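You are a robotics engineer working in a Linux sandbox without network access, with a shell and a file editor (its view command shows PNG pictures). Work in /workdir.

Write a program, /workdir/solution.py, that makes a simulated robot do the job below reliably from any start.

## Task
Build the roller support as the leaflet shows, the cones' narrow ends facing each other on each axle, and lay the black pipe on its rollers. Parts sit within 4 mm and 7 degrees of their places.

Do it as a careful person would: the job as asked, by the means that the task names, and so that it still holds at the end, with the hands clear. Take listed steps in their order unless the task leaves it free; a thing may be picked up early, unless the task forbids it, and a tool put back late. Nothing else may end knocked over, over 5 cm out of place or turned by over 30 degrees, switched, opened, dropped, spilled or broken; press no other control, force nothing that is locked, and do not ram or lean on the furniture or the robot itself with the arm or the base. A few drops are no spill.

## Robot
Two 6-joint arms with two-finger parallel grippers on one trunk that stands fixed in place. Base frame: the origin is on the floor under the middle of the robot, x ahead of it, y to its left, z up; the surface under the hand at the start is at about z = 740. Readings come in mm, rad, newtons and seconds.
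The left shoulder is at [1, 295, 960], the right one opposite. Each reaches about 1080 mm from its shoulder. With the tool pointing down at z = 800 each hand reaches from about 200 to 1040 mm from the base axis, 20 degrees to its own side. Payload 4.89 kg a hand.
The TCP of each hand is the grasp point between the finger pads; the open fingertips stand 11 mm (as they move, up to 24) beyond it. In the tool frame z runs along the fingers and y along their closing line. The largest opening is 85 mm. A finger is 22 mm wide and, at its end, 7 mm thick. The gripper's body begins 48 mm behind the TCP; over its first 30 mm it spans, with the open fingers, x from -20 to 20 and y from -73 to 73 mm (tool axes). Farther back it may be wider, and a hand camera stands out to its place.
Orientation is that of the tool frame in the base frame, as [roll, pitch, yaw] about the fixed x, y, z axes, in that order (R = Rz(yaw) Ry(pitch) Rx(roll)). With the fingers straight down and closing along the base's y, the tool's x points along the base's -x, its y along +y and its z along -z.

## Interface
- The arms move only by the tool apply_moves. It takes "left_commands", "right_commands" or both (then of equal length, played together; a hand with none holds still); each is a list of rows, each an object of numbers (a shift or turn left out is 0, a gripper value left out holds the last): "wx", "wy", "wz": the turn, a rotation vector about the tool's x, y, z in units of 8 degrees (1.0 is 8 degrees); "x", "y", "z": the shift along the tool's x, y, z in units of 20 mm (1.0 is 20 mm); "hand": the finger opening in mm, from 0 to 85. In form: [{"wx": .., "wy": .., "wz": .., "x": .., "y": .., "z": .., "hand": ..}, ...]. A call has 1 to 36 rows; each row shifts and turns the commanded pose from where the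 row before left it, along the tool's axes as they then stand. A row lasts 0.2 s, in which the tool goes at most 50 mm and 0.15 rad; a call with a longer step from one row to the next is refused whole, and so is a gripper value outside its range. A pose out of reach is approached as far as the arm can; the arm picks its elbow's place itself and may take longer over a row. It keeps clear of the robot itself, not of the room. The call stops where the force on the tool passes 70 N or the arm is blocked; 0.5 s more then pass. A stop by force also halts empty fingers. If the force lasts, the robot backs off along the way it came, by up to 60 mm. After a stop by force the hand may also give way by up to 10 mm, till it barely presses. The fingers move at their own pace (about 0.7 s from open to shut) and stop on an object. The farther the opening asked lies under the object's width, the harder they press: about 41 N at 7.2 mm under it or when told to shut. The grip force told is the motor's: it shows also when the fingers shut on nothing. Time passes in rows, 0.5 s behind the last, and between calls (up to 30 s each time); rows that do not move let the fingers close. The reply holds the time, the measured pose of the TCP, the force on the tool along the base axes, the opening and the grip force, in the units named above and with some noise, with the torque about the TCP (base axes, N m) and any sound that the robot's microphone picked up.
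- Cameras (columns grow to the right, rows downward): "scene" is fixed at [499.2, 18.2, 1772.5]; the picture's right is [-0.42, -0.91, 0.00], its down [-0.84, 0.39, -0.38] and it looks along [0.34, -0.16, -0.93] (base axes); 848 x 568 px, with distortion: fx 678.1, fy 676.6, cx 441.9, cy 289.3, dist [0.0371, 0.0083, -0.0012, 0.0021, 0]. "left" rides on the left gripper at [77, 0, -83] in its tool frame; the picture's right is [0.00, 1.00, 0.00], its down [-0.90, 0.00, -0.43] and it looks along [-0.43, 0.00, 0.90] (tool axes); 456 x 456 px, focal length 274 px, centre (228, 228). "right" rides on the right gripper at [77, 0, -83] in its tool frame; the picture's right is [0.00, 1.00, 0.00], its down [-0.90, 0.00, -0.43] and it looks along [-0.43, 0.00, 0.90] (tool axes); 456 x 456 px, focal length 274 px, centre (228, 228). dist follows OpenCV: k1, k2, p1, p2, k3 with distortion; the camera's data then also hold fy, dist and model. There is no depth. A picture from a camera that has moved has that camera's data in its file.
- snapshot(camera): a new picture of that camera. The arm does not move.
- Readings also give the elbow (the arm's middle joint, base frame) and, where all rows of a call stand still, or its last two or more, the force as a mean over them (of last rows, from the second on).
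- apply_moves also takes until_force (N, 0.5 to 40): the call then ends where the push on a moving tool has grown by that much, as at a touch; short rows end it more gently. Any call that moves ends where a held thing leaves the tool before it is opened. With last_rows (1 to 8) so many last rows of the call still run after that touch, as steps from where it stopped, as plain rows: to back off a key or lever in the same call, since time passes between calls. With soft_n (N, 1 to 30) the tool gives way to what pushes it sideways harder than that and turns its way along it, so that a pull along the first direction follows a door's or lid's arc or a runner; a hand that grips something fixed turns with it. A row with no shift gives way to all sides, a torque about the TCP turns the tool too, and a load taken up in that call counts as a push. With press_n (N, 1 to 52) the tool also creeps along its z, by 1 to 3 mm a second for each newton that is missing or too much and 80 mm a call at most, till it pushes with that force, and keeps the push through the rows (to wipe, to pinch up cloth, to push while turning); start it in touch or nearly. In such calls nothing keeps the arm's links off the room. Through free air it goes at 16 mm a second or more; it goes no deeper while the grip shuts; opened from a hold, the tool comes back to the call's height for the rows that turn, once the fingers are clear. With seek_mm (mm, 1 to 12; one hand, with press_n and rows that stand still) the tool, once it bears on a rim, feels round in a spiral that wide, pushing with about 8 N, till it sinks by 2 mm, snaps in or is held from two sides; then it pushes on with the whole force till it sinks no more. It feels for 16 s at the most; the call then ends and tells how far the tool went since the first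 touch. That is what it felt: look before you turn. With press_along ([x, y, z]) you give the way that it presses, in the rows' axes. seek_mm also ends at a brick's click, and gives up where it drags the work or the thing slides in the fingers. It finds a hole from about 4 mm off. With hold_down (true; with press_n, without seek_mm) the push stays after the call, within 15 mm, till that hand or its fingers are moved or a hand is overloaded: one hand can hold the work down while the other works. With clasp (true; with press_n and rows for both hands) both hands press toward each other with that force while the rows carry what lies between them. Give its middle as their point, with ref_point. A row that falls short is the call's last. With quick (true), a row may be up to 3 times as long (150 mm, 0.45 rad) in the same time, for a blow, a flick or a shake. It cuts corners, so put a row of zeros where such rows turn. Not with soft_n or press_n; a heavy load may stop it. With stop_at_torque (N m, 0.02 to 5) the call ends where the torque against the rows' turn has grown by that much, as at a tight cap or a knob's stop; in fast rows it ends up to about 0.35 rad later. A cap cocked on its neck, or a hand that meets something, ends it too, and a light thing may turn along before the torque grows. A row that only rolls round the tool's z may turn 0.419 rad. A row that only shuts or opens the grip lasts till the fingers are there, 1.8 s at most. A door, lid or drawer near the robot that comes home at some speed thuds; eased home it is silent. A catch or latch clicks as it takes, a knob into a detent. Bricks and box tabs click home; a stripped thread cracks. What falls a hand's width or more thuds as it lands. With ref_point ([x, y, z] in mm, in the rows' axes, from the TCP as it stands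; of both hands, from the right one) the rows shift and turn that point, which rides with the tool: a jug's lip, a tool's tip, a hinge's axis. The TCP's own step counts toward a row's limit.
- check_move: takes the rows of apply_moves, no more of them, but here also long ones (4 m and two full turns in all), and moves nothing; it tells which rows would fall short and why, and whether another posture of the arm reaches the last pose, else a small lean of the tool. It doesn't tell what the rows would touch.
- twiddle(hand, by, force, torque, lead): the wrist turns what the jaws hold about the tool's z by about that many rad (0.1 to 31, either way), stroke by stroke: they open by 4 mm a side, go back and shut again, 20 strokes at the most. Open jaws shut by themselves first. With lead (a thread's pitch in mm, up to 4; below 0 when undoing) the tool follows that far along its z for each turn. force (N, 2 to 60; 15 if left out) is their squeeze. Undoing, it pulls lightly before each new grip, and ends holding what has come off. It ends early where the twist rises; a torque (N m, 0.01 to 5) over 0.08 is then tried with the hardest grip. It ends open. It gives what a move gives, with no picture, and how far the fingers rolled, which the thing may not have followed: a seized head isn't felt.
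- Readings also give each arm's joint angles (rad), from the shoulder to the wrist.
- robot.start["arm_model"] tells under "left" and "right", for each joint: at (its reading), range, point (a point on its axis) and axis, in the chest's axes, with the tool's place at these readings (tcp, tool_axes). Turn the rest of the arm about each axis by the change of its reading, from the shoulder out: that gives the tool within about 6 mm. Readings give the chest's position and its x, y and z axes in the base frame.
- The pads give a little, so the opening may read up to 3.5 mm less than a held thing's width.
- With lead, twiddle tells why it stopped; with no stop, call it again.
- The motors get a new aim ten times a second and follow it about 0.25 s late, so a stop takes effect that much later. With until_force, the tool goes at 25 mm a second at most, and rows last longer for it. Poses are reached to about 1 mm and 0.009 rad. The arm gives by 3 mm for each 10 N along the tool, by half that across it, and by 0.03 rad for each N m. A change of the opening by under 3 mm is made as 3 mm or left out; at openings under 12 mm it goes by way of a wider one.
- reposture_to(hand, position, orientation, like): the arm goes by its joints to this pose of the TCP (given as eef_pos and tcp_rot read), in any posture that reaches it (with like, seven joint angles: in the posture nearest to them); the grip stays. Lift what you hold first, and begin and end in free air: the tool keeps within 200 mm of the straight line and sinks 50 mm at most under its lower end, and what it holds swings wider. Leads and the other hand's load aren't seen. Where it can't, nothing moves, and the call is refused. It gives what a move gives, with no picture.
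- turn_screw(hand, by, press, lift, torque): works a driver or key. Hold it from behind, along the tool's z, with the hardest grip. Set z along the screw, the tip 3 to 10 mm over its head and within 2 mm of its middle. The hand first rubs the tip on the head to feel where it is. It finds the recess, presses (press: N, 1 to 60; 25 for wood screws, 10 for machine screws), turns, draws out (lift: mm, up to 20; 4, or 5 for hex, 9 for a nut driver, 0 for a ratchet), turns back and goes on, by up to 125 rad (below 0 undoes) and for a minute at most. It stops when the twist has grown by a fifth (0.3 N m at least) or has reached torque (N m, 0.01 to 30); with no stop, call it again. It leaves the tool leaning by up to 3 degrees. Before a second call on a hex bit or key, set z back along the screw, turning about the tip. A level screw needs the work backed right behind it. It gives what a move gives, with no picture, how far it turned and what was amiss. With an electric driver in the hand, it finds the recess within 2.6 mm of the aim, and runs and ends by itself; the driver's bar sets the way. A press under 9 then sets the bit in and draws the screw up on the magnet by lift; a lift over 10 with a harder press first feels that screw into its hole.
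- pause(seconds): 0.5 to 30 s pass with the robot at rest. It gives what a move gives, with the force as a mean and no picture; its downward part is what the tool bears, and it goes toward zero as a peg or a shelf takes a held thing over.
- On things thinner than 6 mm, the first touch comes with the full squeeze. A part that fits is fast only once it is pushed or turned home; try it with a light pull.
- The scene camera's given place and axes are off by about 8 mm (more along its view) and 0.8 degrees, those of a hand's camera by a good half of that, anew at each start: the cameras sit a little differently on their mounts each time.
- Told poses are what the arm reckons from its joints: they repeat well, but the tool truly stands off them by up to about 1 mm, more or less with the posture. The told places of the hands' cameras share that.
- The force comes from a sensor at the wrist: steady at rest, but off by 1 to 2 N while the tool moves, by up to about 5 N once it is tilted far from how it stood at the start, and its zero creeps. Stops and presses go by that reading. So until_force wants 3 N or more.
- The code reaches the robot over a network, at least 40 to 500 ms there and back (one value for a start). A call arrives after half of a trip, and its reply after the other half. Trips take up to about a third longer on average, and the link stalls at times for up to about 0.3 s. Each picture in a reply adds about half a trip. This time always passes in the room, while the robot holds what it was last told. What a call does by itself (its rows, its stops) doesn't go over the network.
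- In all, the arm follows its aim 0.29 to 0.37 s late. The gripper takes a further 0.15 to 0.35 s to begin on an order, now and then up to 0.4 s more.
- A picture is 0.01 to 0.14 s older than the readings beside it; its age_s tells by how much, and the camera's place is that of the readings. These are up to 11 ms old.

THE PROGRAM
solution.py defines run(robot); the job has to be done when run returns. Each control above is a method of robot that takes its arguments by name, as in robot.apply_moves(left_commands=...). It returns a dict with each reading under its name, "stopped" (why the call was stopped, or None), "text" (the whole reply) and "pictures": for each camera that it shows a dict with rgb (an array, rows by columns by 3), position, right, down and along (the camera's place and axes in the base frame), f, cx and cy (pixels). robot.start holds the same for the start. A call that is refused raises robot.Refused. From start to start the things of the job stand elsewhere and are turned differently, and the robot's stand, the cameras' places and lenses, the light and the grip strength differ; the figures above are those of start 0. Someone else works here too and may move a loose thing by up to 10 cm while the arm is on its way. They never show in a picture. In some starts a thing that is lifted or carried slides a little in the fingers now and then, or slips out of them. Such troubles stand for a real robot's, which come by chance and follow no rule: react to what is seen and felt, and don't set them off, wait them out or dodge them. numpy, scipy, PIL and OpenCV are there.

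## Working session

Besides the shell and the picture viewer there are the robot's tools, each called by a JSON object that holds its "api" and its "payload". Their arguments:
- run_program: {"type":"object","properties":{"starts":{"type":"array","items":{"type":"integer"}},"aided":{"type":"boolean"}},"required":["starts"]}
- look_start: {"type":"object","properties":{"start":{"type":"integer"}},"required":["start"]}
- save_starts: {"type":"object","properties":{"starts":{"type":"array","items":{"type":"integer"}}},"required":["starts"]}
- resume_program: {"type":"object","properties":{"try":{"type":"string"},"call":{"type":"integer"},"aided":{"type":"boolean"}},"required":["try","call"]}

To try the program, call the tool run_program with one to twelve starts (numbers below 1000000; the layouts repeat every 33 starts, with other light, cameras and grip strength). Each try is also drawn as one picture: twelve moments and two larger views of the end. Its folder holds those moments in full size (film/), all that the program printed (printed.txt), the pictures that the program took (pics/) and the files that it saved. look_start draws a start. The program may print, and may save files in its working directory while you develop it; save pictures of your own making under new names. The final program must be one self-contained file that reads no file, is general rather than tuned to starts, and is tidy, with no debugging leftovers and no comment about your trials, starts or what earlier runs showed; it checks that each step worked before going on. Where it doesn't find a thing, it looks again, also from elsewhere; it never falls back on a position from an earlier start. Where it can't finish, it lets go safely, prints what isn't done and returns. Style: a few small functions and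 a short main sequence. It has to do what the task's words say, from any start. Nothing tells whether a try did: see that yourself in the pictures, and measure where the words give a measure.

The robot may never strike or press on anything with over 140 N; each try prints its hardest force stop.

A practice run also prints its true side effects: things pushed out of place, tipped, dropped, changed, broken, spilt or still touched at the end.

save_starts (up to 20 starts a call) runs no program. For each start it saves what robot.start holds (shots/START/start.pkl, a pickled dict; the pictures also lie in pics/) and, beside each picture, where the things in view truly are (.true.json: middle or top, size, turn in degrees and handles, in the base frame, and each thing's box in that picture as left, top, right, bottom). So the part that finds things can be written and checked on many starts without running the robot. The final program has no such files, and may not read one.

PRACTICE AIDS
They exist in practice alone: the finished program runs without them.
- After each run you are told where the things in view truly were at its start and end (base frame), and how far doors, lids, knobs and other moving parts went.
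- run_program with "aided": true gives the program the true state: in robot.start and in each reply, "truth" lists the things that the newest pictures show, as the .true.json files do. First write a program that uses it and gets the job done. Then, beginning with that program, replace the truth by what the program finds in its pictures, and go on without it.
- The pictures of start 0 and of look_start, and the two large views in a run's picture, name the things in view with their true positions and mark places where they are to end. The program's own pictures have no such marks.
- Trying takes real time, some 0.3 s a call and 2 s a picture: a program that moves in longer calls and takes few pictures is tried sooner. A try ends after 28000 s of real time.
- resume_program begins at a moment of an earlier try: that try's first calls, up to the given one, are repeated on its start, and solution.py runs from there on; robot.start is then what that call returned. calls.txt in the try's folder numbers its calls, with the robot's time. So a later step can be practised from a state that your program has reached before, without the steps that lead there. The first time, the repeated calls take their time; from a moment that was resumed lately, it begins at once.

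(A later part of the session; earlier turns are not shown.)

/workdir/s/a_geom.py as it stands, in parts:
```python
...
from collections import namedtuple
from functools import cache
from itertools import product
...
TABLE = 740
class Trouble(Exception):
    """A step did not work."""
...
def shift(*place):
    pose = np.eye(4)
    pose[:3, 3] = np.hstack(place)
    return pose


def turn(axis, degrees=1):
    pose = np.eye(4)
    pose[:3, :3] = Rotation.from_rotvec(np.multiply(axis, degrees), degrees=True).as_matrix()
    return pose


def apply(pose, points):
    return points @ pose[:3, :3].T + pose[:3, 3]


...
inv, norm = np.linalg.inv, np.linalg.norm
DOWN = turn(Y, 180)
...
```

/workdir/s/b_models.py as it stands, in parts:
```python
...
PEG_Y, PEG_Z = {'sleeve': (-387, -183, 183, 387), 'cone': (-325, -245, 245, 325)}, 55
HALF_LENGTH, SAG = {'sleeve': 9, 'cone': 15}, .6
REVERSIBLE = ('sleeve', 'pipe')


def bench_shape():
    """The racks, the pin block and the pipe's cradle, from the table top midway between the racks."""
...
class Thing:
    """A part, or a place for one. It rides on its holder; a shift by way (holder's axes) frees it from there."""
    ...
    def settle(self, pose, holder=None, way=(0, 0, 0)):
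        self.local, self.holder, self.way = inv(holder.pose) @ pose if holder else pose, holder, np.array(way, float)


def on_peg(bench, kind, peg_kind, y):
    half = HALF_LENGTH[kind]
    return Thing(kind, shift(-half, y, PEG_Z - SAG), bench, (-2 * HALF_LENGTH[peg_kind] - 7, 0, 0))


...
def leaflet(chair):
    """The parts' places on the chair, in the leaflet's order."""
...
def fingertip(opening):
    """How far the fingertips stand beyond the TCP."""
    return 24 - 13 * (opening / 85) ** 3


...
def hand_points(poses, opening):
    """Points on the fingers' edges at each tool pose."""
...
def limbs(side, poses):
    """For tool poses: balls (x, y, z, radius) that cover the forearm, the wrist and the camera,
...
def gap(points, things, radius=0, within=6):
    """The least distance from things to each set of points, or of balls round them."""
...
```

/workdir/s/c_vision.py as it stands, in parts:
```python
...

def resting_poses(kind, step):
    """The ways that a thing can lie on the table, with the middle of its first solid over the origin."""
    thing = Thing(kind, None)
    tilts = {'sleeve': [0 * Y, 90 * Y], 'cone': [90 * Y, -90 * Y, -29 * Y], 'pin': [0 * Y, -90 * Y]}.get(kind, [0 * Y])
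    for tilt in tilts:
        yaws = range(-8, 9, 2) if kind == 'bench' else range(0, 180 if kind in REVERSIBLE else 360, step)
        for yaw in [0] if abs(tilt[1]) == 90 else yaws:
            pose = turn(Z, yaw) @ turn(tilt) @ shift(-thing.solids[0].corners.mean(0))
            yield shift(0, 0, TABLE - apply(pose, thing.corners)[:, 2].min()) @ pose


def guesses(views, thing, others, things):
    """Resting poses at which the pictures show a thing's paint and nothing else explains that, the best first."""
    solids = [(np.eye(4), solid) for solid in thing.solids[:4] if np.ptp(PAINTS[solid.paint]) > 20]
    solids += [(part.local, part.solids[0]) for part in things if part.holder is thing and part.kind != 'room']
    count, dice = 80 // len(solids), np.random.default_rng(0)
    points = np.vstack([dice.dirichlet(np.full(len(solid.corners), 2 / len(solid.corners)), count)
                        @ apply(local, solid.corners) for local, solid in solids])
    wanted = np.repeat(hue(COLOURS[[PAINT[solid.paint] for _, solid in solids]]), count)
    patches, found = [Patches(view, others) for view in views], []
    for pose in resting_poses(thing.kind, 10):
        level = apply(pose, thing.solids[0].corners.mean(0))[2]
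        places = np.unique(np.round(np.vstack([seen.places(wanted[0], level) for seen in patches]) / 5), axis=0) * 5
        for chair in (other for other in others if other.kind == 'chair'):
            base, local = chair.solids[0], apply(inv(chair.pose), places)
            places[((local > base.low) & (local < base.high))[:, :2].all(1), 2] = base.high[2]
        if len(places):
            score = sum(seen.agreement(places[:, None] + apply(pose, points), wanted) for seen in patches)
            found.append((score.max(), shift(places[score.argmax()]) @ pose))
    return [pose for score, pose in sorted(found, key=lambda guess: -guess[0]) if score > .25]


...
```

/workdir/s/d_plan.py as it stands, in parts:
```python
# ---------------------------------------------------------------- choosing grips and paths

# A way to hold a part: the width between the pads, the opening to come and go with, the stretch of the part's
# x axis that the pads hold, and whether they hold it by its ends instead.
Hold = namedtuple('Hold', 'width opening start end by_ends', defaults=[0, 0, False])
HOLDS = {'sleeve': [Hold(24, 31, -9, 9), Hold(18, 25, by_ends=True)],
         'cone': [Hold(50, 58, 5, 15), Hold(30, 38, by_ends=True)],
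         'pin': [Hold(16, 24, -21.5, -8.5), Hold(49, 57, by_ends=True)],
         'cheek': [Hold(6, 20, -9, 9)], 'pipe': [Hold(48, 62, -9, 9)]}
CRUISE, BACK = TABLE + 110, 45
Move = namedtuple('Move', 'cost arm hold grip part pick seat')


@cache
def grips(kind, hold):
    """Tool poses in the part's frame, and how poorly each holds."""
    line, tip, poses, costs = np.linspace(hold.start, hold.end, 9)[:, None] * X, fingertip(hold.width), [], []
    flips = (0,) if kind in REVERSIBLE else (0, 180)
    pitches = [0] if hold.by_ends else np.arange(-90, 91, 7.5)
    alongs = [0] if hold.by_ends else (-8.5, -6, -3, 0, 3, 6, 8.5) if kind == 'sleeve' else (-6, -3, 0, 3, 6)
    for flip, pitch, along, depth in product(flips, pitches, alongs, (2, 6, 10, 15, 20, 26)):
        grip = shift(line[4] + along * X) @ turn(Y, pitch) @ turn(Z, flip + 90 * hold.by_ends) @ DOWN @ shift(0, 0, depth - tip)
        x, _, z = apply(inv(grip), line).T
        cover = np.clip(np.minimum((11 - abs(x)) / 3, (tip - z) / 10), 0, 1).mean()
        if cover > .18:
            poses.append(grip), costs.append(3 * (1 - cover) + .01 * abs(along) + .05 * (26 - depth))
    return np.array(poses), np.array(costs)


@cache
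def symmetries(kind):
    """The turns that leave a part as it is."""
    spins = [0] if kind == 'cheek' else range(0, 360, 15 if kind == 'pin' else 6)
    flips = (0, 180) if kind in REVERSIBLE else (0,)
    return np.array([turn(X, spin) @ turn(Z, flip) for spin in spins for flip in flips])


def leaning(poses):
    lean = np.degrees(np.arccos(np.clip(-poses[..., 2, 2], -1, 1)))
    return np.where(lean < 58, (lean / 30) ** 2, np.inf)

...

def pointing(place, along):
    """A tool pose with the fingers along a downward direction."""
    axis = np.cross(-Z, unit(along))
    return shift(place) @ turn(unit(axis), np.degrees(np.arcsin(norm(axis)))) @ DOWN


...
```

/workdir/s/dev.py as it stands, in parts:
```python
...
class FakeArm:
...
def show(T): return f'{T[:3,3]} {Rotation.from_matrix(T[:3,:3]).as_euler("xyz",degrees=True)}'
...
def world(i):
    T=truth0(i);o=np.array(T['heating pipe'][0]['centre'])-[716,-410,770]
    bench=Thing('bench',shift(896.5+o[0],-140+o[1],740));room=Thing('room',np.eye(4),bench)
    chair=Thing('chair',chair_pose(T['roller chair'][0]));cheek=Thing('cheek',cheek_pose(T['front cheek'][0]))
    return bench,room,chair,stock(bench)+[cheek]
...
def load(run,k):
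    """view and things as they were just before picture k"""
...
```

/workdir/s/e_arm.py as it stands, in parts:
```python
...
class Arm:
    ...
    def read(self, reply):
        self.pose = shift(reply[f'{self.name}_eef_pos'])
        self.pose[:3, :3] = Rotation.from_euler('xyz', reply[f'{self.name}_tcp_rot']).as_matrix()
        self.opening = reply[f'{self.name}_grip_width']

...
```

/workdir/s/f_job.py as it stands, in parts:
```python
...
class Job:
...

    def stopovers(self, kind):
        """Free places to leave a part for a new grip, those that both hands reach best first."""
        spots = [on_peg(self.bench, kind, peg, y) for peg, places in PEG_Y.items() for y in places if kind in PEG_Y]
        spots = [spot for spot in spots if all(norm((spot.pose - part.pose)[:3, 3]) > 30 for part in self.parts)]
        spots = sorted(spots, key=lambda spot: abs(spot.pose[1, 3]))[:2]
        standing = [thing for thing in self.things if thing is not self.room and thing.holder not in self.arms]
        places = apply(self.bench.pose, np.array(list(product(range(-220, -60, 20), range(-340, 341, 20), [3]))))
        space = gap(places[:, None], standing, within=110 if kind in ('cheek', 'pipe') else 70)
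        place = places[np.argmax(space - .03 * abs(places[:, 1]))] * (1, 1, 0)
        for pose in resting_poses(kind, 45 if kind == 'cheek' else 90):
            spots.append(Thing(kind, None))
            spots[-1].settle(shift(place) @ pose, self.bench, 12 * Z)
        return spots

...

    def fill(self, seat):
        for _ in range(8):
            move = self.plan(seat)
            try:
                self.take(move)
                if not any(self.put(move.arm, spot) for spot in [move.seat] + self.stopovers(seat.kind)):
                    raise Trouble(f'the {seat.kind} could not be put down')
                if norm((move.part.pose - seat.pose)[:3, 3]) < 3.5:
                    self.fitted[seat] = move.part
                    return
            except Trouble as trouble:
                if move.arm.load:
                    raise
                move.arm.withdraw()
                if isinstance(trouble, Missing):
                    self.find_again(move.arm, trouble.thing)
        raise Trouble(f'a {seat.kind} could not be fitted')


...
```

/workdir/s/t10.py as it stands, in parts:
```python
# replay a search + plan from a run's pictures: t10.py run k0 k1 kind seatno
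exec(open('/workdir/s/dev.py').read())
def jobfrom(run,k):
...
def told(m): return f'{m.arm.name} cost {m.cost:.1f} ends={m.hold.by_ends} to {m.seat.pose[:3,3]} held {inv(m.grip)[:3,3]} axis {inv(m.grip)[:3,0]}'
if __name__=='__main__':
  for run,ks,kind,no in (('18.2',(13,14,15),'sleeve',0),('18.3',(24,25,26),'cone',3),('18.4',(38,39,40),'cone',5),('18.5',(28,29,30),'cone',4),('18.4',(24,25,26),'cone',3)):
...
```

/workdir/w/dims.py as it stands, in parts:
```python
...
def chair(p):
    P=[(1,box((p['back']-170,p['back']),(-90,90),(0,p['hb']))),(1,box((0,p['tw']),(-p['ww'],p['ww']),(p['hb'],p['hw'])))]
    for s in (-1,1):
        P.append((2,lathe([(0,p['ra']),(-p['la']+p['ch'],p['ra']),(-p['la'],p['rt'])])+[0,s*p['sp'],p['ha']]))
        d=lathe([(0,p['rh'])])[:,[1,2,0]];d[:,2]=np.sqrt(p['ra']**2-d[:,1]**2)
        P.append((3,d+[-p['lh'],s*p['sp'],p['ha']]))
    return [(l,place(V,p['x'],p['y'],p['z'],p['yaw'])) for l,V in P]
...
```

```bash
cd /workdir/s; python3 - <<'E'
s=open('d_plan.py').read()
tail=s[s.index('def pointing'):]
head='''# ---------------------------------------------------------------- choosing grips and paths

# A way to hold a part: the width between the pads, the opening to come and go with, the half length and the middle
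# of the line that the pads hold, and the turn from the part's axes that puts x along that line and y across the pads.
Hold = namedtuple('Hold', 'width opening half middle turn', defaults=[(0, 0, 0), (0, 0, 0)])
HOLDS = {'sleeve': [Hold(24, 31, 9), Hold(18, 25, 0, turn=(0, 0, 90))],
         'cone': [Hold(50, 58, 5, (10, 0, 0)), Hold(30, 38, 0, turn=(0, 0, 90))],
         'cheek': [Hold(6, 20, 9, (x, 0, 0)) for x in (0, -60, 60)]
                  + [Hold(5, 19, 9, (x, 24, -42.5), (-90, 0, 0)) for x in (0, -60, 60)],
         'pin': [Hold(16, 24, 6.5, (-15, 0, 0))],
         'pipe': [Hold(48, 62, 9, (x, 0, 0)) for x in (0, -50, 50)]}
CRUISE, BACK = TABLE + 105, 45
Move = namedtuple('Move', 'cost arm hold grip part pick seat')


@cache
def grips(kind, hold):
    """Tool poses in the part's frame, and how poorly each holds."""
    line, tip, poses, costs = np.linspace(-1, 1, 9)[:, None] * hold.half * X, fingertip(hold.width), [], []
    flips = (0,) if kind in REVERSIBLE else (0, 180)
    pitches = np.arange(-90, 91, 7.5) if hold.half else [0]
    for flip, pitch, aside, depth in product(flips, pitches, (-8.5, -6, -3, 0, 3, 6, 8.5), (2, 6, 10, 15, 20, 26)):
        grip = turn(Y, pitch) @ turn(Z, flip) @ DOWN @ shift(aside, 0, depth - tip)
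        x, _, z = apply(inv(grip), line).T
        cover = np.clip(np.minimum(11 - abs(x), tip - z) / 3, 0, 1).mean()
        if cover > .28:
            poses.append(shift(hold.middle) @ turn(hold.turn) @ grip)
            costs.append(3 * (1 - cover) + .01 * abs(aside) + 3.5 * (1 - depth / 26) ** 2 + 2 * (hold != HOLDS[kind][0]))
    return np.array(poses), np.array(costs)


@cache
def symmetries(kind):
    """The turns that leave a part as it is."""
    spins = [0] if kind == 'cheek' else range(0, 360, 15 if kind == 'pin' else 6)
    flips = (0, 180) if kind in REVERSIBLE else (0,)
    return np.array([turn(X, spin) @ turn(Z, flip) for spin in spins for flip in flips])


def leaning(poses):
    lean = np.degrees(np.arccos(np.clip(-poses[..., 2, 2], -1, 1)))
    return np.where(lean < 58, (lean / 30) ** 2, np.inf)


def strain(side, poses, room):
    """How awkward tool poses are for an arm; infinite where it can't take them or would touch the room."""
    balls, spare, roll = limbs(side, poses)
    able = (spare > 6) & (abs(roll) < 168)
    clear = np.zeros(able.shape)
    clear[able] = gap(balls[able][..., :3], [room], balls[able][..., 3], 30)
    cost = leaning(poses) + (np.maximum(60 - spare, 0) / 45) ** 2 + (roll / 170) ** 8 / 2 + ((30 - clear) / 15) ** 2
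    return np.where(able & (clear > 4), cost, np.inf)


def access(arm, spot, hold, tools, things, margin=1.2):
    """The cost of taking or leaving a part at a spot with each of these tool poses; infinite where it can't be done.

    The empty hand comes and goes along its fingers; so does the loaded one where the spot has no way of its own.
    """
    back, guided = -BACK * tools[:, :3, 2], spot.way.any()
    out = np.broadcast_to(spot.way_out, back.shape) if guided else back
    others, clear = [thing for thing in things if thing is not spot], np.full(len(tools), 6.)
    cost = np.zeros(len(tools))
    for (share, rise), loaded in product(((0, 0), (1, 0), (1, 60), (.3, 0), (.65, 0), (1, 20), (1, 40)), (False, True)):
        able = (cost < np.inf) & (clear > margin)
        poses, away = tools[able].copy(), share * (out if loaded else back)[able] + rise * Z
        poses[:, :3, 3] += away
        if share in (0, 1) and rise in (0, 60):
            cost[able] = np.maximum(cost[able], strain(arm.side, poses, arm.room))
        balls = limbs(arm.side, poses)[0]
        gaps = [clear[able], gap(hand_points(poses, hold.width if loaded else hold.opening), others),
                gap(balls[..., :3], others, balls[..., 3], 12) / 2]
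        if loaded and share and not guided:
            gaps.append(gap(apply(spot.pose, spot.corners) + away[:, None], others) + 2)
        clear[able] = np.min(gaps, 0)
    for failed in arm.failures:
        cost += 5 * np.exp(-norm((tools - failed) / (.3, .3, .3, 20), axis=(1, 2)) ** 2)
    return np.where(clear > margin, cost + ((6 - clear) / 3.5) ** 2, np.inf)


class Options:
    """The costs of one arm's and one hold's grips (rows) and turns (columns) at a spot, worked out as far as needed."""

    def __init__(self, things, arm, hold, spot):
        self.things, self.arm, self.hold, self.spot = things, arm, hold, spot
        self.grips, self.poorly = grips(spot.kind, hold)
        self.turns = symmetries(spot.kind)
        self.cost = leaning(spot.pose @ self.turns @ self.grips[:, None])
        self.known = np.zeros(self.cost.shape, bool)

    def work_out(self, other_end, limit):
        due = ~self.known & (self.cost + (self.poorly + other_end.cost.min(1))[:, None] <= limit)
        if due.any():
            rows, columns = np.nonzero(due)
            tools = self.spot.pose @ self.turns[columns] @ self.grips[rows]
            self.cost[due], self.known[due] = access(self.arm, self.spot, self.hold, tools, self.things), True


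def best_move(options, arms, parts, seats, most):
    """The easiest way for one hand to bring one of the parts to one of the seats, or None."""
    for limit in np.geomspace(.5, most, 10):
        moves = []
        for arm, hold, part, seat in product(arms, HOLDS[parts[0].kind], parts, seats):
            source, target = options(arm, hold, part), options(arm, hold, seat)
            source.work_out(target, limit)
            target.work_out(source, limit)
            total = source.poorly + source.cost.min(1) + target.cost.min(1)
            row = total.argmin()
            if total[row] <= limit:
                moves.append(Move(total[row], arm, hold, source.grips[row], part, source.turns[source.cost[row].argmin()], seat))
        if moves:
            return min(moves, key=lambda move: move.cost)
    return None


def next_move(arms, parts, seat, stopovers, things):
    """The first move of the shortest chain of easy moves that brings one of the parts to the seat."""
    options = cache(partial(Options, things))
    for most in (9, 20):
        goals, spots = [seat], stopovers
        while goals:
            move = best_move(options, arms, parts, goals, most)
            if move:
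                return move
            goals = [spot for spot in spots if best_move(options, arms, [spot], goals, most)]
            spots = [spot for spot in spots if spot not in goals]
    raise Trouble(f'no hand can bring a {seat.kind}')


def best_drop(arm, seat, things):
    """The turn of a seat at which an arm leaves its load most easily, the way it holds it now, or None."""
    turns, others = symmetries(seat.kind), [thing for thing in things if thing is not arm.load]
    costs = access(arm, seat, arm.hold, seat.pose @ turns @ inv(arm.load.local), others, 0)
    return turns[costs.argmin()] if costs.min() < np.inf else None


'''
open('d_plan.py','w').write(head+tail)
s=open('a_geom.py').read().replace('import cache','import cache, partial');open('a_geom.py','w').write(s)
s=open('c_vision.py').read()
old=s[s.index('def resting_poses'):s.index('def guesses')]
s=s.replace(old,'')
open('c_vision.py','w').write(s)
s=open('b_models.py').read()
s=s.replace('''def on_peg(bench, kind, peg_kind, y):
    half = HALF_LENGTH[kind]
    return Thing(kind, shift(-half, y, PEG_Z - SAG), bench, (-2 * HALF_LENGTH[peg_kind] - 7, 0, 0))
''','''def resting_poses(kind, step):
    """The ways that a thing can lie on the table, with the middle of its first solid over the origin."""
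    thing = Thing(kind, None)
    for tilt in RESTING_TILTS.get(kind, [0 * Y]):
        upright = abs(tilt[1]) == 90 and kind != 'cheek'
        yaws = range(-8, 9, 2) if kind == 'bench' else range(0, 180 if kind in REVERSIBLE else 360, step)
        for yaw in [0] if upright else yaws:
            pose = turn(Z, yaw) @ turn(tilt) @ shift(-thing.solids[0].corners.mean(0))
            yield shift(0, 0, TABLE - apply(pose, thing.corners)[:, 2].min()) @ pose


def on_peg(bench, kind, peg_kind, y, flip=0):
    place = shift(-HALF_LENGTH[kind], y, PEG_Z - SAG) @ turn(Z, flip)
    return Thing(kind, place, bench, (-2 * HALF_LENGTH[peg_kind] - 7, 0, 0))
''')
s=s.replace('''REVERSIBLE = ('sleeve', 'pipe')
''','''REVERSIBLE = ('sleeve', 'pipe')
RESTING_TILTS = {'sleeve': [0 * Y, 90 * Y], 'cone': [90 * Y, -90 * Y, -29 * Y], 'pin': [0 * Y, -90 * Y],
                 'cheek': [0 * Y, 90 * X, 90 * Y, -90 * Y]}
''')
open('b_models.py','w').write(s)
E
cat > t3.py <<'E'
exec(open('/workdir/s/dev.py').read())
def fakejob(i):
    j=Job.__new__(Job);j.bench,j.room,j.chair,j.parts=world(i);j.things=[j.bench,j.room,j.chair]+j.parts
    j.arms=j.left,j.right=FakeArm(),FakeArm()
    for a,s in zip(j.arms,(1,-1)): a.side,a.room,a.failures,a.name,a.load=s,j.room,[],'L' if s>0 else 'R',None
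    j.seats=leaflet(j.chair);j.fitted={};return j
def solve(j,seat):
    out=''
    for n in range(5):
        try: m=j.plan(seat)
        except Trouble: return out+'NONE'
        out+=f"{m.arm.name}{HOLDS[seat.kind].index(m.hold) or ''}:{m.cost:.1f}d{fingertip(m.hold.width)-(inv(m.grip)@np.r_[m.hold.middle,1])[2]:.0f}"
        if m.seat is seat: m.part.settle(seat.pose,j.chair,seat.way);j.fitted[seat]=m.part;return out
        if m.seat.way[2]: m.part.settle(m.seat.pose);out+='>table>'
        else: m.part.settle(m.seat.pose,j.bench,m.seat.way);out+='>peg>'
    return out+'LOOP'
if __name__=='__main__':
  for i in map(int,sys.argv[1:]):
    j=fakejob(i);out=[];t0=time.time()
    for seat in j.seats:
        r=solve(j,seat);out.append(r)
        if seat not in j.fitted:
            p=[p for p in j.parts if p.kind==seat.kind and p not in j.fitted.values()][0];p.settle(seat.pose,j.chair,seat.way);j.fitted[seat]=p
    print(i,f'{time.time()-t0:.0f}s',' '.join(out),flush=True)
E
python3 - <<'E'
s=open('/workdir/s/f_job.py').read()
a=s.index('    def stopovers');b=s.index('    def fill')
s=s[:a]+'''    def free_places(self, kind):
        """The roomiest places on the table's left, middle and right, the best first."""
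        standing = [thing for thing in self.things if thing is not self.room and thing.holder not in self.arms]
        places = apply(self.bench.pose, np.array(list(product(range(-220, -60, 20), range(-340, 341, 20), [3]))))
        space = gap(places[:, None], standing, within=110 if kind in ('cheek', 'pipe') else 70) - .03 * abs(places[:, 1])
        first = places[space.argmax()]
        second = places[np.argmax(space - 100 * (norm(places - first, axis=1) < 200))]
        return [place * (1, 1, 0) for place in (first, second)]

    def stopovers(self, kind):
        """Free places to leave a part for a new grip."""
        pegs = [(peg, y) for peg, places in PEG_Y.items() for y in places if kind in (peg, 'sleeve')]
        spots = [on_peg(self.bench, kind, *peg, flip) for peg in pegs for flip in (0, 180)[:1 + (kind == 'cone')]]
        spots = [spot for spot in spots if all(norm((spot.pose - part.pose)[:3, 3]) > 30 for part in self.parts)]
        for place, pose in product(self.free_places(kind), resting_poses(kind, 45 if kind == 'cheek' else 90)):
            spots.append(Thing(kind, None))
            spots[-1].settle(shift(place) @ pose, self.bench, 12 * Z)
        return spots

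    def plan(self, seat):
        """The next move towards filling a seat; a part that lies about goes first."""
        parts = [part for part in self.parts if part.kind == seat.kind and part not in self.fitted.values()]
        strays = [part for part in parts if part.holder is not self.bench]
        things = [thing for thing in self.things if thing not in strays[:1]]
        return next_move(self.arms, strays[:1] or parts, seat, self.stopovers(seat.kind), things)

'''+s[b:]
open('/workdir/s/f_job.py','w').write(s)
E
(python3 t3.py $(seq 0 2 32) > ../w/a.txt 2>&1 &  python3 t3.py $(seq 1 2 32) > ../w/b.txt 2>&1; wait); sort -n ../w/a.txt ../w/b.txt
```

```text
Still running in the background as job /tmp/bash_jobs.1000/c72db7af3a0f (pid 3814).
```

```bash
cd /workdir/s; sort -n ../w/a.txt ../w/b.txt
```

```text
0 40s R:1.8d20 R:2.6d20 R:0.2d20 R:0.1d26 R:2.5d15 L:2.2d15 R:3.0d20 R:8.3d2 R:0.4d26 R:2.8d10 L:3.4d6 R:0.9d15
1 67s R:1.9d20 L:2.8d20 R:0.2d20 R:0.2d26 L:0.5d20 L:1.8d15 R:3.1d20 R:8.0d10>peg>R:2.2d26 R:0.6d26 L:2.1d10 L:2.6d10 R:0.8d15
2 76s R:2.2d20 R:3.3d20 R:0.4d20 R:0.3d26 L:2.6d20 R:4.5d10 R:2.6d20 R:8.6d6>peg>R:2.2d26 R:0.6d26 L:2.3d10 R:3.4d10 R:0.8d15
3 33s R:1.8d20 R:2.3d20 R:0.2d20 R:0.1d26 R:1.5d20 R:2.6d20 R:2.5d20 R:6.1d10 R:0.2d26 R:2.4d10 R:2.9d10 R:0.8d15
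4 34s R:1.9d20 R:2.7d20 R:0.3d20 R:0.1d26 L:0.6d20 L:3.2d15 R:3.1d20 R:9.0d2 R:0.4d26 R:2.5d10 R:3.3d10 R:0.8d15
5 40s R:1.8d20 R:2.6d20 R:0.2d20 R:0.1d26 R:2.3d15 L:4.9d15 R:3.0d20 R:8.3d2 R:0.2d26 R:2.8d10 L:3.3d6 R:0.9d15
6 75s R:2.2d20 R:3.3d20 R:0.3d20 R:0.2d26 R:4.1d10 L:3.5d15>peg>R:4.8d10 R:2.6d20 R:8.7d2 R:0.2d26 R:2.9d10 R:4.0d6 R:0.9d15
7 35s R:2.0d20 R:2.8d20 R:0.4d20 R:0.3d26 L:1.6d20 L:3.3d15 R:3.3d20 R:8.8d2 R:0.2d26 R:2.5d10 L:3.3d10 R:0.8d15
8 31s R:1.8d20 R:2.3d20 R:0.2d20 R:0.1d26 R:1.4d20 R:2.4d20 R:2.5d20 R:6.1d10 R:0.2d26 R:2.3d10 R:2.8d10 R:0.8d15
9 89s R:2.2d20 R:4.0d20 R:0.3d20 R:0.2d26 R:4.1d10 R:7.4d6 R:3.1d15 L:10.4d2 R:0.2d26 L:3.0d10 L:3.9d6 R:0.8d15
10 36s R:1.9d20 R:2.6d20 R:0.2d20 R:0.1d26 R:2.1d15 L:2.9d15 R:3.1d20 R:8.4d2 R:0.2d26 R:2.5d10 L:2.7d10 R:0.8d15
11 40s R:1.8d20 R:2.6d20 R:0.2d20 R:0.1d26 R:2.3d15 L:4.2d15 R:3.0d20 R:8.3d2 R:0.2d26 R:2.8d10 L:3.3d6 R:0.9d15
12 39s R:1.9d20 R:2.6d20 R:0.2d20 R:0.1d26 L:1.1d20 R:3.6d15 R:3.1d20 R:8.4d2 R:0.4d26 R:2.5d10 R:3.3d10 R:0.8d15
13 32s R:1.9d20 L:2.6d20 R:0.2d20 R:0.3d26 L:0.6d20 L:1.6d15 R:3.1d15 L:7.2d6 R:0.2d26 L:2.5d10 L:2.2d10 R:0.9d15
14 35s R:1.9d20 R:2.7d20 R:0.2d20 R:0.1d26 L:0.6d20 L:3.1d15 R:3.1d20 R:8.8d2 R:0.4d26 L:2.3d10 R:3.3d10 R:0.8d15
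15 35s R:1.8d20 R:3.1d20 R:0.2d20 R:0.3d26 L:1.1d20 L:2.5d20 R:3.1d15 L:6.8d6 L:0.4d26 L:2.1d10 L:2.9d10 R:0.9d15
16 42s R:1.8d20 R:2.6d20 R:0.2d20 R:0.1d26 R:2.3d15 R:3.8d15 R:3.0d20 R:8.3d2 R:0.2d26 R:2.7d10 L:3.3d6 R:0.8d15
17 33s R:1.8d20 R:2.3d20 R:0.2d20 R:0.1d26 R:1.3d20 R:2.3d20 R:2.5d20 R:6.1d10 R:0.2d26 R:2.2d10 R:2.6d10 R:0.8d15
18 41s R:2.3d20 R:2.7d20 R:0.7d20 R:0.5d26 R:1.3d20 R:2.2d20 R:2.9d20 R:7.2d6 R:0.2d26 R:2.2d10 R:2.6d10 R:0.9d15
19 43s R:1.8d20 R:2.6d20 R:0.2d20 R:0.1d26 R:2.4d15 L:4.6d15 R:3.0d20 R:8.3d2 R:0.2d26 R:2.8d10 L:3.3d6 R:0.9d15
21 40s R:2.2d20 R:3.2d20 R:0.3d20 R:0.2d26 R:3.0d15 R:4.8d15 R:2.6d20 R:8.7d2 R:0.3d26 R:2.7d10 L:3.4d6 R:0.8d15
23 64s R:2.3d20 R:3.4d20 R:0.6d20 R:0.9d26 L:0.4d20 L:2.3d15 R:3.5d15 L:6.5d6>peg>R:3.4d20 L:0.9d26 L:2.2d10 L:3.3d10 R:0.9d15
25 24s R:1.8d20 R:2.2d20 R:0.2d20 R:0.1d26 R:1.2d20 R:1.6d20 R:2.5d20 R:4.4d15 R:0.4d26 R:2.1d10 R:2.6d10 R:0.8d15
```

```bash
cd /workdir/s; kill -- -$(cat /tmp/bash_jobs.1000/c72db7af3a0f/pid); cat > t11.py <<'E'
exec(open('/workdir/s/t3.py').read().split("if __name__")[0])
for i in map(int,sys.argv[1:]):
    j=fakejob(i);print(i,j.bench.pose[:3,3],'cheek',(inv(j.bench.pose)@j.parts[-1].pose)[:3,3],'chair',show(inv(j.bench.pose)@j.chair.pose))
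    part=j.parts[3];things=[t for t in j.things if t.kind!='cone']
    for a in j.arms:
        t0=time.time();o=Options(things,a,HOLDS['sleeve'][0],part);o.work_out(o,40)
        dep=np.round(fingertip(24)-inv(o.grips)[:,2,3])
        for d in (2,6,10,15,20,26):
            c=o.cost+o.poorly[:,None];c=np.where((dep==d)[:,None],c,np.inf);g,t=np.unravel_index(c.argmin(),c.shape)
            T=part.pose@o.turns[t]@o.grips[g];B,sp,ro=limbs(a.side,T)
            if np.isfinite(c.min()): print('  ',a.name,d,f'{c.min():.1f} poorly {o.poorly[g]:.1f} lean {lean(T):.0f} spare {sp:.0f} roll {ro:.0f} room',gap(B[None,:,:3],[j.room],B[None,:,3],60),'fingers',gap(hand_points(T[None],31),[t for t in things if t is not part]),T[:3,2],f'{time.time()-t0:.0f}s')
E
python3 t11.py 0 9 20 27
```

```text
0 [ 896.5 -140.   740. ] cheek [-152.83  250.77   45.  ] chair [-31.89 -12.28   0.  ] [ 0.  0. 22.]
   L 2 9.3 poorly 4.5 lean 55 spare 251 roll 166 room [15.66] fingers [6.] [ 0.79 -0.19 -0.58] 1s
   L 6 8.1 poorly 2.8 lean 55 spare 247 roll 166 room [15.2] fingers [6.] [ 0.79 -0.19 -0.58] 1s
   L 10 7.6 poorly 1.4 lean 55 spare 244 roll 166 room [13.49] fingers [5.31] [ 0.79 -0.19 -0.58] 1s
   L 15 7.0 poorly 2.0 lean 58 spare 159 roll -160 room [29.24] fingers [6.] [ 0.61  0.59 -0.53] 1s
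   R 2 7.3 poorly 4.5 lean 41 spare 18 roll 41 room [60.] fingers [5.17] [ 0.5   0.43 -0.75] 1s
   R 6 6.6 poorly 2.5 lean 41 spare 12 roll 41 room [60.] fingers [2.44] [ 0.5   0.43 -0.75] 1s
   R 10 5.9 poorly 1.3 lean 44 spare 8 roll -141 room [60.] fingers [4.86] [ 0.61  0.32 -0.72] 1s
   R 15 5.9 poorly 0.6 lean 50 spare 7 roll -140 room [60.] fingers [3.35] [ 0.71  0.29 -0.65] 1s
9 [ 946.5 -140.   740. ] cheek [-149.73  150.67   45.  ] chair [-113.23  -97.07    0.  ] [  0.   0. -65.]
   L 2 9.3 poorly 4.5 lean 55 spare 201 roll 166 room [15.66] fingers [6.] [ 0.79 -0.19 -0.58] 1s
   L 6 7.8 poorly 2.2 lean 37 spare 91 roll 0 room [4.54] fingers [2.9] [ 0.38  0.46 -0.8 ] 1s
   L 10 7.6 poorly 1.4 lean 55 spare 194 roll 166 room [13.49] fingers [5.31] [ 0.79 -0.19 -0.58] 1s
   L 15 6.9 poorly 2.0 lean 58 spare 113 roll -159 room [31.21] fingers [6.] [ 0.61  0.59 -0.53] 1s
20 [ 896.5 -190.   740. ] cheek [103.61 317.47  45.  ] chair [-34.41   7.58   0.  ] [0. 0. 9.]
   L 2 9.3 poorly 4.5 lean 55 spare 239 roll 163 room [15.4] fingers [6.] [ 0.79 -0.19 -0.58] 1s
   L 6 8.5 poorly 2.8 lean 55 spare 235 roll 163 room [12.09] fingers [6.] [ 0.79 -0.19 -0.58] 1s
   L 10 8.3 poorly 1.4 lean 55 spare 231 roll 163 room [8.78] fingers [5.31] [ 0.79 -0.19 -0.58] 1s
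   L 15 7.1 poorly 2.0 lean 58 spare 141 roll -165 room [24.03] fingers [6.] [ 0.61  0.59 -0.53] 1s
   R 2 6.3 poorly 4.5 lean 32 spare 26 roll 35 room [60.] fingers [6.] [ 0.38  0.38 -0.84] 1s
   R 6 5.2 poorly 2.2 lean 32 spare 18 roll 34 room [60.] fingers [5.88] [ 0.38  0.38 -0.84] 1s
   R 10 4.4 poorly 1.3 lean 38 spare 30 roll 36 room [60.] fingers [5.56] [ 0.5   0.35 -0.79] 1s
   R 15 3.8 poorly 0.6 lean 38 spare 27 roll 36 room [60.] fingers [2.98] [ 0.5   0.35 -0.79] 1s
   R 20 3.9 poorly 0.2 lean 35 spare 15 roll 34 room [60.] fingers [2.14] [ 0.5   0.27 -0.82] 1s
   R 26 5.2 poorly 1.4 lean 38 spare 6 roll -150 room [60.] fingers [3.89] [ 0.61  0.08 -0.79] 1s
27 [ 896.5 -140.   740. ] cheek [-180.19  195.91   45.  ] chair [-179.38   29.72    0.  ] [  0.   0. 119.]
   L 2 9.3 poorly 4.5 lean 55 spare 251 roll 166 room [15.66] fingers [6.] [ 0.79 -0.19 -0.58] 1s
   L 6 8.1 poorly 2.8 lean 55 spare 247 roll 166 room [15.2] fingers [6.] [ 0.79 -0.19 -0.58] 1s
   L 10 7.6 poorly 1.4 lean 55 spare 244 roll 166 room [13.49] fingers [5.31] [ 0.79 -0.19 -0.58] 1s
   L 15 7.0 poorly 2.0 lean 58 spare 159 roll -160 room [29.24] fingers [6.] [ 0.61  0.59 -0.53] 1s
   R 2 7.3 poorly 4.5 lean 41 spare 18 roll 41 room [60.] fingers [5.17] [ 0.5   0.43 -0.75] 1s
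   R 6 6.6 poorly 2.5 lean 41 spare 12 roll 41 room [60.] fingers [2.44] [ 0.5   0.43 -0.75] 1s
   R 10 5.9 poorly 1.3 lean 44 spare 8 roll -141 room [60.] fingers [4.86] [ 0.61  0.32 -0.72] 1s
   R 15 5.9 poorly 0.6 lean 50 spare 7 roll -140 room [60.] fingers [3.35] [ 0.71  0.29 -0.65] 1s
```

```bash
cd /workdir/s; python3 - <<'E'
s=open('d_plan.py').read()
s=s.replace("(2, 6, 10, 15, 20, 26)","(4, 7, 11, 15, 20, 26)").replace("3.5 * (1 - depth / 26) ** 2","4.5 * (1 - depth / 26) ** 2")
s=s.replace("balls[able][..., 3], 30)","balls[able][..., 3], 20)").replace("((30 - clear) / 15) ** 2","((20 - clear) / 11) ** 2")
open('d_plan.py','w').write(s)
E
cat > t12.py <<'E'
exec(open('/workdir/s/t3.py').read().split("if __name__")[0])
j=fakejob(20);part=j.parts[-1];print(show(part.pose))
for a in j.arms:
  for h in HOLDS['cheek'][:3]:
    o=Options(j.things,a,h,part);o.work_out(o,60);print(a.name,h.middle,(o.cost.min(1)+o.poorly).min())
    T=part.pose@o.grips;k=np.isfinite(leaning(T));T=T[k];B,sp,ro=limbs(a.side,T)
    g=gap(B[...,:3],[j.room],B[...,3],60);ok=(abs(ro)<168)
    sc=np.minimum(sp,g)*1.0;sc[~ok]=-99;b=sc.argmax();print('   best',sp[b],g[b],ro[b],lean(T[b]),T[b,:3,2])
j=fakejob(27)
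for seat in j.seats:
    t0=time.time();parts=[p for p in j.parts if p.kind==seat.kind and p not in j.fitted.values()]
    m=best_move(cache(partial(Options,j.things)),j.arms,parts,[seat],20)
    print(seat.kind,m and (m.arm.name,round(m.cost,1)),round(time.time()-t0));p=m.part if m else parts[0];p.settle(seat.pose,j.chair,seat.way);j.fitted[seat]=p
E
timeout 500 python3 t12.py
```

```text
[1000.11  127.47  785.  ] [   0.    0. -113.]
L (0, 0, 0) inf
   best -54.329300619440346 0.19470382641463857 97.75797445652347 29.99999999999998 [ 0.2   0.46 -0.87]
L (-60, 0, 0) inf
   best -54.042855065127924 -13.183123947894842 99.98674803846376 37.499999999999986 [ 0.24  0.56 -0.79]
L (60, 0, 0) inf
   best -55.43848331361687 -2.1704434526659497 97.17576567380394 15.000000000000018 [ 0.1   0.24 -0.97]
R (0, 0, 0) inf
   best -24.87006183053836 7.233964924677323 141.04404455733248 52.5 [ 0.31  0.73 -0.61]
R (-60, 0, 0) inf
   best -70.83437557021728 12.650281980221763 143.89283602442634 52.5 [ 0.31  0.73 -0.61]
R (60, 0, 0) inf
   best 19.52954908147251 27.37177840966035 137.76947555962857 52.5 [ 0.31  0.73 -0.61]
sleeve ('R', np.float64(1.9)) 3
sleeve ('R', np.float64(2.7)) 4
cone ('R', np.float64(0.3)) 1
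cone ('R', np.float64(0.1)) 0
cone ('R', np.float64(2.2)) 2
cone ('L', np.float64(2.9)) 1
sleeve ('R', np.float64(2.6)) 2
sleeve ('R', np.float64(8.8)) 3
cheek ('R', np.float64(0.2)) 1
pin ('R', np.float64(3.1)) 2
pin ('L', np.float64(3.5)) 1
pipe ('R', np.float64(1.0)) 1
```

View /workdir/shots/20/pics/000_scene.png

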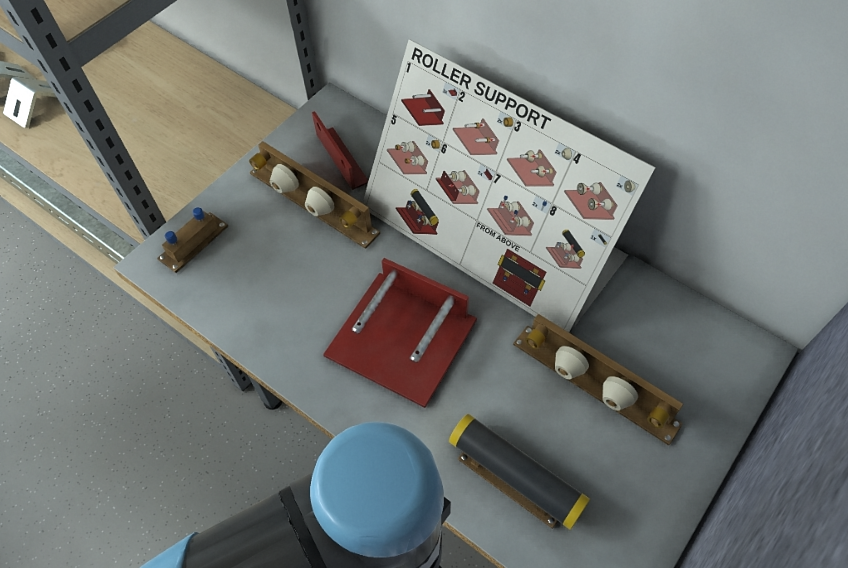

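```bash
cd /workdir/s; python3 - <<'E'
s=open('d_plan.py').read()
s=s.replace("""        self.turns = symmetries(spot.kind)
""","""        self.turns = symmetries(spot.kind)
        if spot.kind == 'cheek' and not spot.holder and not any(hold.turn):
            self.turns = np.array([turn(X, tilt) for tilt in (0, -10, 10, -18, 18, -25, 25)])
""").replace("Hold(6, 20, 9, (x, 0, 0))","Hold(6, 28, 9, (x, 0, 0))")
open('d_plan.py','w').write(s)
E
cat > t12.py <<'E'
exec(open('/workdir/s/t3.py').read().split("if __name__")[0])
j=fakejob(20);part=j.parts[-1];print(show(part.pose))
for a in j.arms:
  for h in HOLDS['cheek'][:3]:
    o=Options(j.things,a,h,part);o.work_out(o,60);c=o.cost+o.poorly[:,None];print(a.name,h.middle,c.min(0))
    if np.isfinite(c.min()):
        g,t=np.unravel_index(c.argmin(),c.shape);T=part.pose@o.turns[t]@o.grips[g];print(lean(T),limbs(a.side,T)[1:],inv(o.grips[g])[:3,3])
E
timeout 500 python3 t12.py
```

```text
[1000.11  127.47  785.  ] [   0.    0. -113.]
L (0, 0, 0) [ inf  inf  inf  inf 8.29  inf  inf]
34.5492411324196 (np.float64(9.119804208669507), np.float64(-83.02854667987998)) [ 0. -0. 17.]
L (-60, 0, 0) [inf inf inf inf inf inf inf]
L (60, 0, 0) [inf inf inf inf inf inf inf]
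R (0, 0, 0) [inf inf inf inf inf inf inf]
R (-60, 0, 0) [inf inf inf inf inf inf inf]
R (60, 0, 0) [inf inf inf inf inf inf inf]
```

```bash
cd /workdir/s; cat > t12.py <<'E'
exec(open('/workdir/s/t3.py').read().split("if __name__")[0])
j=fakejob(20);part=j.parts[-1];a=j.left;h=HOLDS['cheek'][0]
others=[t for t in j.things if t is not part]
for x in (0,30,60):
  for flip in (0,180):
    print('x',x,'flip',flip)
    for tilt in (10,15,20,25,30,35):
        row=[]
        for pitch in (0,7.5,15,22.5,30,37.5,45):
            T=part.pose@shift(x,0,0)@turn(X,tilt)@turn(Y,pitch)@turn(Z,flip)@DOWN@shift(0,0,11-24)
            B,sp,ro=limbs(1,T);c=access(a,part,h,T[None],j.things)[0]
            row.append(f"{c:4.1f}({sp:4.0f},{gap(B[None,:11,:3],[j.room],B[None,:11,3],60)[0]:3.0f},{gap(B[None,11:,:3],others,B[None,11:,3],60)[0]:3.0f},{gap(hand_points(T[None],28),others)[0]:2.0f})")
        print(tilt,' '.join(row),f'{ro:.0f}')
E
timeout 500 python3 t12.py
```

```text
x 0 flip 0
10  inf( -17,-77,-24, 6)  inf( -15,-56,  4, 6)  inf( -14,-33, 32, 6)  inf( -16,-12, 24, 6)  inf( -18,  4, 22, 6)  inf( -22, 20, 21, 4)  inf( -28, 35, 13, 1) 94
15  inf(   3,-79,-32, 6)  inf(   5,-60, -4, 6)  inf(   5,-39, 25, 6)  inf(   3,-16, 28, 6)  inf(  -1,  6, 28, 3)  inf(  -8, 22, 19, 1)  inf( -15, 36, 10,-4) 94
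20  inf(  23,-86,-40, 6)  inf(  24,-61,-11, 6)  inf(  23,-41, 18, 6)  inf(  20,-21, 34, 2)  inf(  14,  1, 24,-0)  inf(   6, 23, 14,-3)  inf(  -4, 38,  6,-3) 94
25  inf(  41,-87,-47, 6)  inf(  42,-67,-18, 4)  inf(  40,-42, 11, 1)  inf(  35,-20, 32,-1)  inf(  28, -3, 22,-1)  inf(  18, 19, 10,-2)  inf(   6, 40,  2,-3) 94
30  inf(  57,-93,-54, 0)  inf(  58,-67,-25,-1)  inf(  55,-47,  4,-2)  inf(  49,-22, 25,-3)  inf(  40, -1, 19,-2)  inf(  29, 16,  7,-3)  inf(  15, 37, -2,-3) 94
35  inf(  71,-94,-60,-3)  inf(  71,-72,-31,-4)  inf(  68,-47, -1,-5)  inf(  61,-26, 17,-6)  inf(  51, -1, 12,-6)  inf(  37, 15,  4,-5)  inf(  21, 35, -6,-6) 94
x 0 flip 180
10  inf( -17,-77,-24, 6)  inf( -15,-56,  4, 6)  inf( -14,-33, 32, 6)  inf( -16,-12, 22, 6)  inf( -18,  4, 11, 6)  inf( -22, 20, -1, 4)  inf( -28, 35, -2, 1) -86
15  inf(   3,-79,-32, 6)  inf(   5,-60, -4, 6)  inf(   5,-39, 25, 6)  inf(   3,-16, 19, 6)  inf(  -1,  6,  7, 3)  inf(  -8, 22, -3, 1)  inf( -15, 36, -3,-4) -86
20  inf(  23,-86,-40, 6)  inf(  24,-61,-11, 6)  inf(  23,-41, 18, 6)  inf(  20,-21, 17, 2)  inf(  14,  1,  3,-0)  inf(   6, 23, -6,-3)  inf(  -4, 38, -4,-3) -86
25  inf(  41,-87,-47, 6)  inf(  42,-67,-18, 4)  inf(  40,-42, 11, 1)  inf(  35,-20, 15,-1)  inf(  28, -3,  0,-1)  inf(  18, 19, -8,-2)  inf(   6, 40, -6,-3) -86
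30  inf(  57,-93,-54, 0)  inf(  58,-67,-25,-1)  inf(  55,-47,  4,-2)  inf(  49,-22, 12,-3)  inf(  40, -1, -2,-2)  inf(  29, 16,-11,-3)  inf(  15, 37, -7,-3) -86
35  inf(  71,-94,-60,-3)  inf(  71,-72,-31,-4)  inf(  68,-47, -1,-5)  inf(  61,-26,  6,-6)  inf(  51, -1, -4,-6)  inf(  37, 15,-14,-5)  inf(  21, 35,-10,-6) -86
x 30 flip 0
10  inf( -15,-59,  1, 6)  inf( -13,-36, 27, 6)  inf( -14,-13, 30, 6)  inf( -16,  5, 32, 4)  inf( -19, 22, 28, 0)  inf( -24, 37, 15,-6)  inf( -31, 54,  5,-10) 92
15  inf(   6,-59, -7, 6)  inf(   7,-41, 22, 6)  inf(   6,-18, 37, 6)  inf(   3,  5, 37, 2)  inf(  -2, 25, 26,-2)  inf(  -9, 40, 14,-2)  inf( -18, 54,  1,-6) 92
20  inf(  26,-64,-14, 6)  inf(  26,-41, 14, 4)  inf(  24,-23, 38, 1)  inf(  20, -0, 30,-3)  inf(  13, 22, 24,-3)  inf(   5, 43, 12,-3)  inf(  -6, 56, -1,-10) 92
25  inf(  44,-69,-22, 1)  inf(  44,-45,  7,-2)  inf(  41,-20, 31,-4)  inf(  35, -1, 24,-4)  inf(  27, 18, 20,-4)  inf(  17, 40, 10,-4)  inf(   4, 58, -3,-12) 92
30  inf(  60,-70,-28,-3)  inf(  59,-51,  1,-4)  inf(  56,-25, 24,-5)  inf(  49,  1, 17,-5)  inf(  40, 18, 13,-4)  inf(  27, 37,  6,-5)  inf(  13, 58, -5,-11) 92
35  inf(  74,-75,-34,-6)  inf(  73,-49, -5,-5)  inf(  69,-30, 20,-5)  inf(  61, -4, 12,-5)  inf(  50, 21,  8,-4)  inf(  36, 35,  0,-3)  inf(  20, 56, -7,-7) 92
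x 30 flip 180
10  inf( -15,-59,  1, 6)  inf( -13,-36, 27, 6)  inf( -14,-13, 30, 6)  inf( -16,  5, 20, 4)  inf( -19, 22,  4, 0)  inf( -24, 37, -9,-6)  inf( -31, 54,-14,-10) -88
15  inf(   6,-59, -7, 6)  inf(   7,-41, 22, 6)  inf(   6,-18, 34, 6)  inf(   3,  5, 19, 2)  inf(  -2, 25,  3,-2)  inf(  -9, 40,-12,-2)  inf( -18, 54,-15,-6) -88
20  inf(  26,-64,-14, 6)  inf(  26,-41, 14, 4)  inf(  24,-23, 31, 1)  inf(  20, -0, 17,-3)  inf(  13, 22,  2,-3)  inf(   5, 43,-14,-3)  inf(  -6, 56,-16,-10) -88
25  inf(  44,-69,-22, 1)  inf(  44,-45,  7,-2)  inf(  41,-20, 28,-4)  inf(  35, -1, 15,-4)  inf(  27, 18,  0,-4)  inf(  17, 40,-15,-4)  inf(   4, 58,-17,-12) -88
30  inf(  60,-70,-28,-3)  inf(  59,-51,  1,-4)  inf(  56,-25, 24,-5)  inf(  49,  1, 12,-5)  inf(  40, 18, -2,-4)  inf(  27, 37,-17,-5)  inf(  13, 58,-18,-11) -88
35  inf(  74,-75,-34,-6)  inf(  73,-49, -5,-5)  inf(  69,-30, 19,-5)  inf(  61, -4,  9,-5)  inf(  50, 21, -4,-4)  inf(  36, 35,-18,-3)  inf(  20, 56,-20,-7) -88
x 60 flip 0
10  inf( -13,-38, 26, 6)  inf( -13,-15, 37, 3)  inf( -14,  5, 40, 2)  inf( -17, 22, 39,-1)  inf( -21, 39, 28,-4)  inf( -27, 57, 15,-5)  inf( -34, 60,  1,-7) 89
15  inf(   8,-44, 18, 4)  inf(   8,-21, 44, 2)  inf(   6,  3, 41,-1)  inf(   2, 26, 34,-4)  inf(  -4, 42, 26,-5)  inf( -12, 58, 14,-7)  inf( -21, 60,  0,-7) 89
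20  inf(  27,-42, 11,-0)  inf(  27,-23, 38,-3)  inf(  24, -3, 32,-5)  inf(  19, 21, 27,-6)  inf(  11, 44, 23,-8)  inf(   2, 60, 12,-8)  inf(  -9, 60, -1,-8) 89
25  inf(  45,-48,  4,-5)  inf(  44,-23, 32,-6)  inf(  41, -0, 27,-6)  inf(  34, 17, 23,-9)  inf(  26, 39, 19,-10)  inf(  14, 60, 10,-10)  inf(   2, 60, -3,-9) 89
30  inf(  62,-52, -3,-6)  inf(  60,-28, 26,-5)  inf(  56, -3, 23,-5)  inf(  48, 21, 18,-11)  inf(  38, 37, 14,-11)  inf(  25, 59,  7,-11)  inf(  10, 60, -5,-12) 89
35  inf(  76,-52, -9,-6)  inf(  74,-30, 20,-6)  inf(  69, -7, 18,-6)  inf(  60, 19, 13,-12)  inf(  49, 40,  8,-11)  inf(  34, 56,  4,-10)  inf(  17, 60, -7,-11) 89
x 60 flip 180
10  inf( -13,-38, 26, 6)  inf( -13,-15, 37, 3)  inf( -14,  5, 35, 2)  inf( -17, 22, 20,-1)  inf( -21, 39,  8,-4)  inf( -27, 57,  0,-5)  inf( -34, 60,  2,-7) -91
15  inf(   8,-44, 18, 4)  inf(   8,-21, 44, 2)  inf(   6,  3, 34,-1)  inf(   2, 26, 19,-4)  inf(  -4, 42,  6,-5)  inf( -12, 58, -1,-7)  inf( -21, 60,  2,-7) -91
20  inf(  27,-42, 11,-0)  inf(  27,-23, 38,-3)  inf(  24, -3, 31,-5)  inf(  19, 21, 17,-6)  inf(  11, 44,  4,-8)  inf(   2, 60, -3,-8)  inf(  -9, 60,  1,-8) -91
25  inf(  45,-48,  4,-5)  inf(  44,-23, 32,-6)  inf(  41, -0, 27,-6)  inf(  34, 17, 15,-9)  inf(  26, 39,  1,-10)  inf(  14, 60, -4,-10)  inf(   2, 60,  1,-9) -91
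30  inf(  62,-52, -3,-6)  inf(  60,-28, 26,-5)  inf(  56, -3, 23,-5)  inf(  48, 21, 12,-11)  inf(  38, 37, -1,-11)  inf(  25, 59, -6,-11)  inf(  10, 60, -1,-12) -91
35  inf(  76,-52, -9,-6)  inf(  74,-30, 20,-6)  inf(  69, -7, 18,-6)  inf(  60, 19,  9,-12)  inf(  49, 40, -3,-11)  inf(  34, 56, -7,-10)  inf(  17, 60, -3,-11) -91
```

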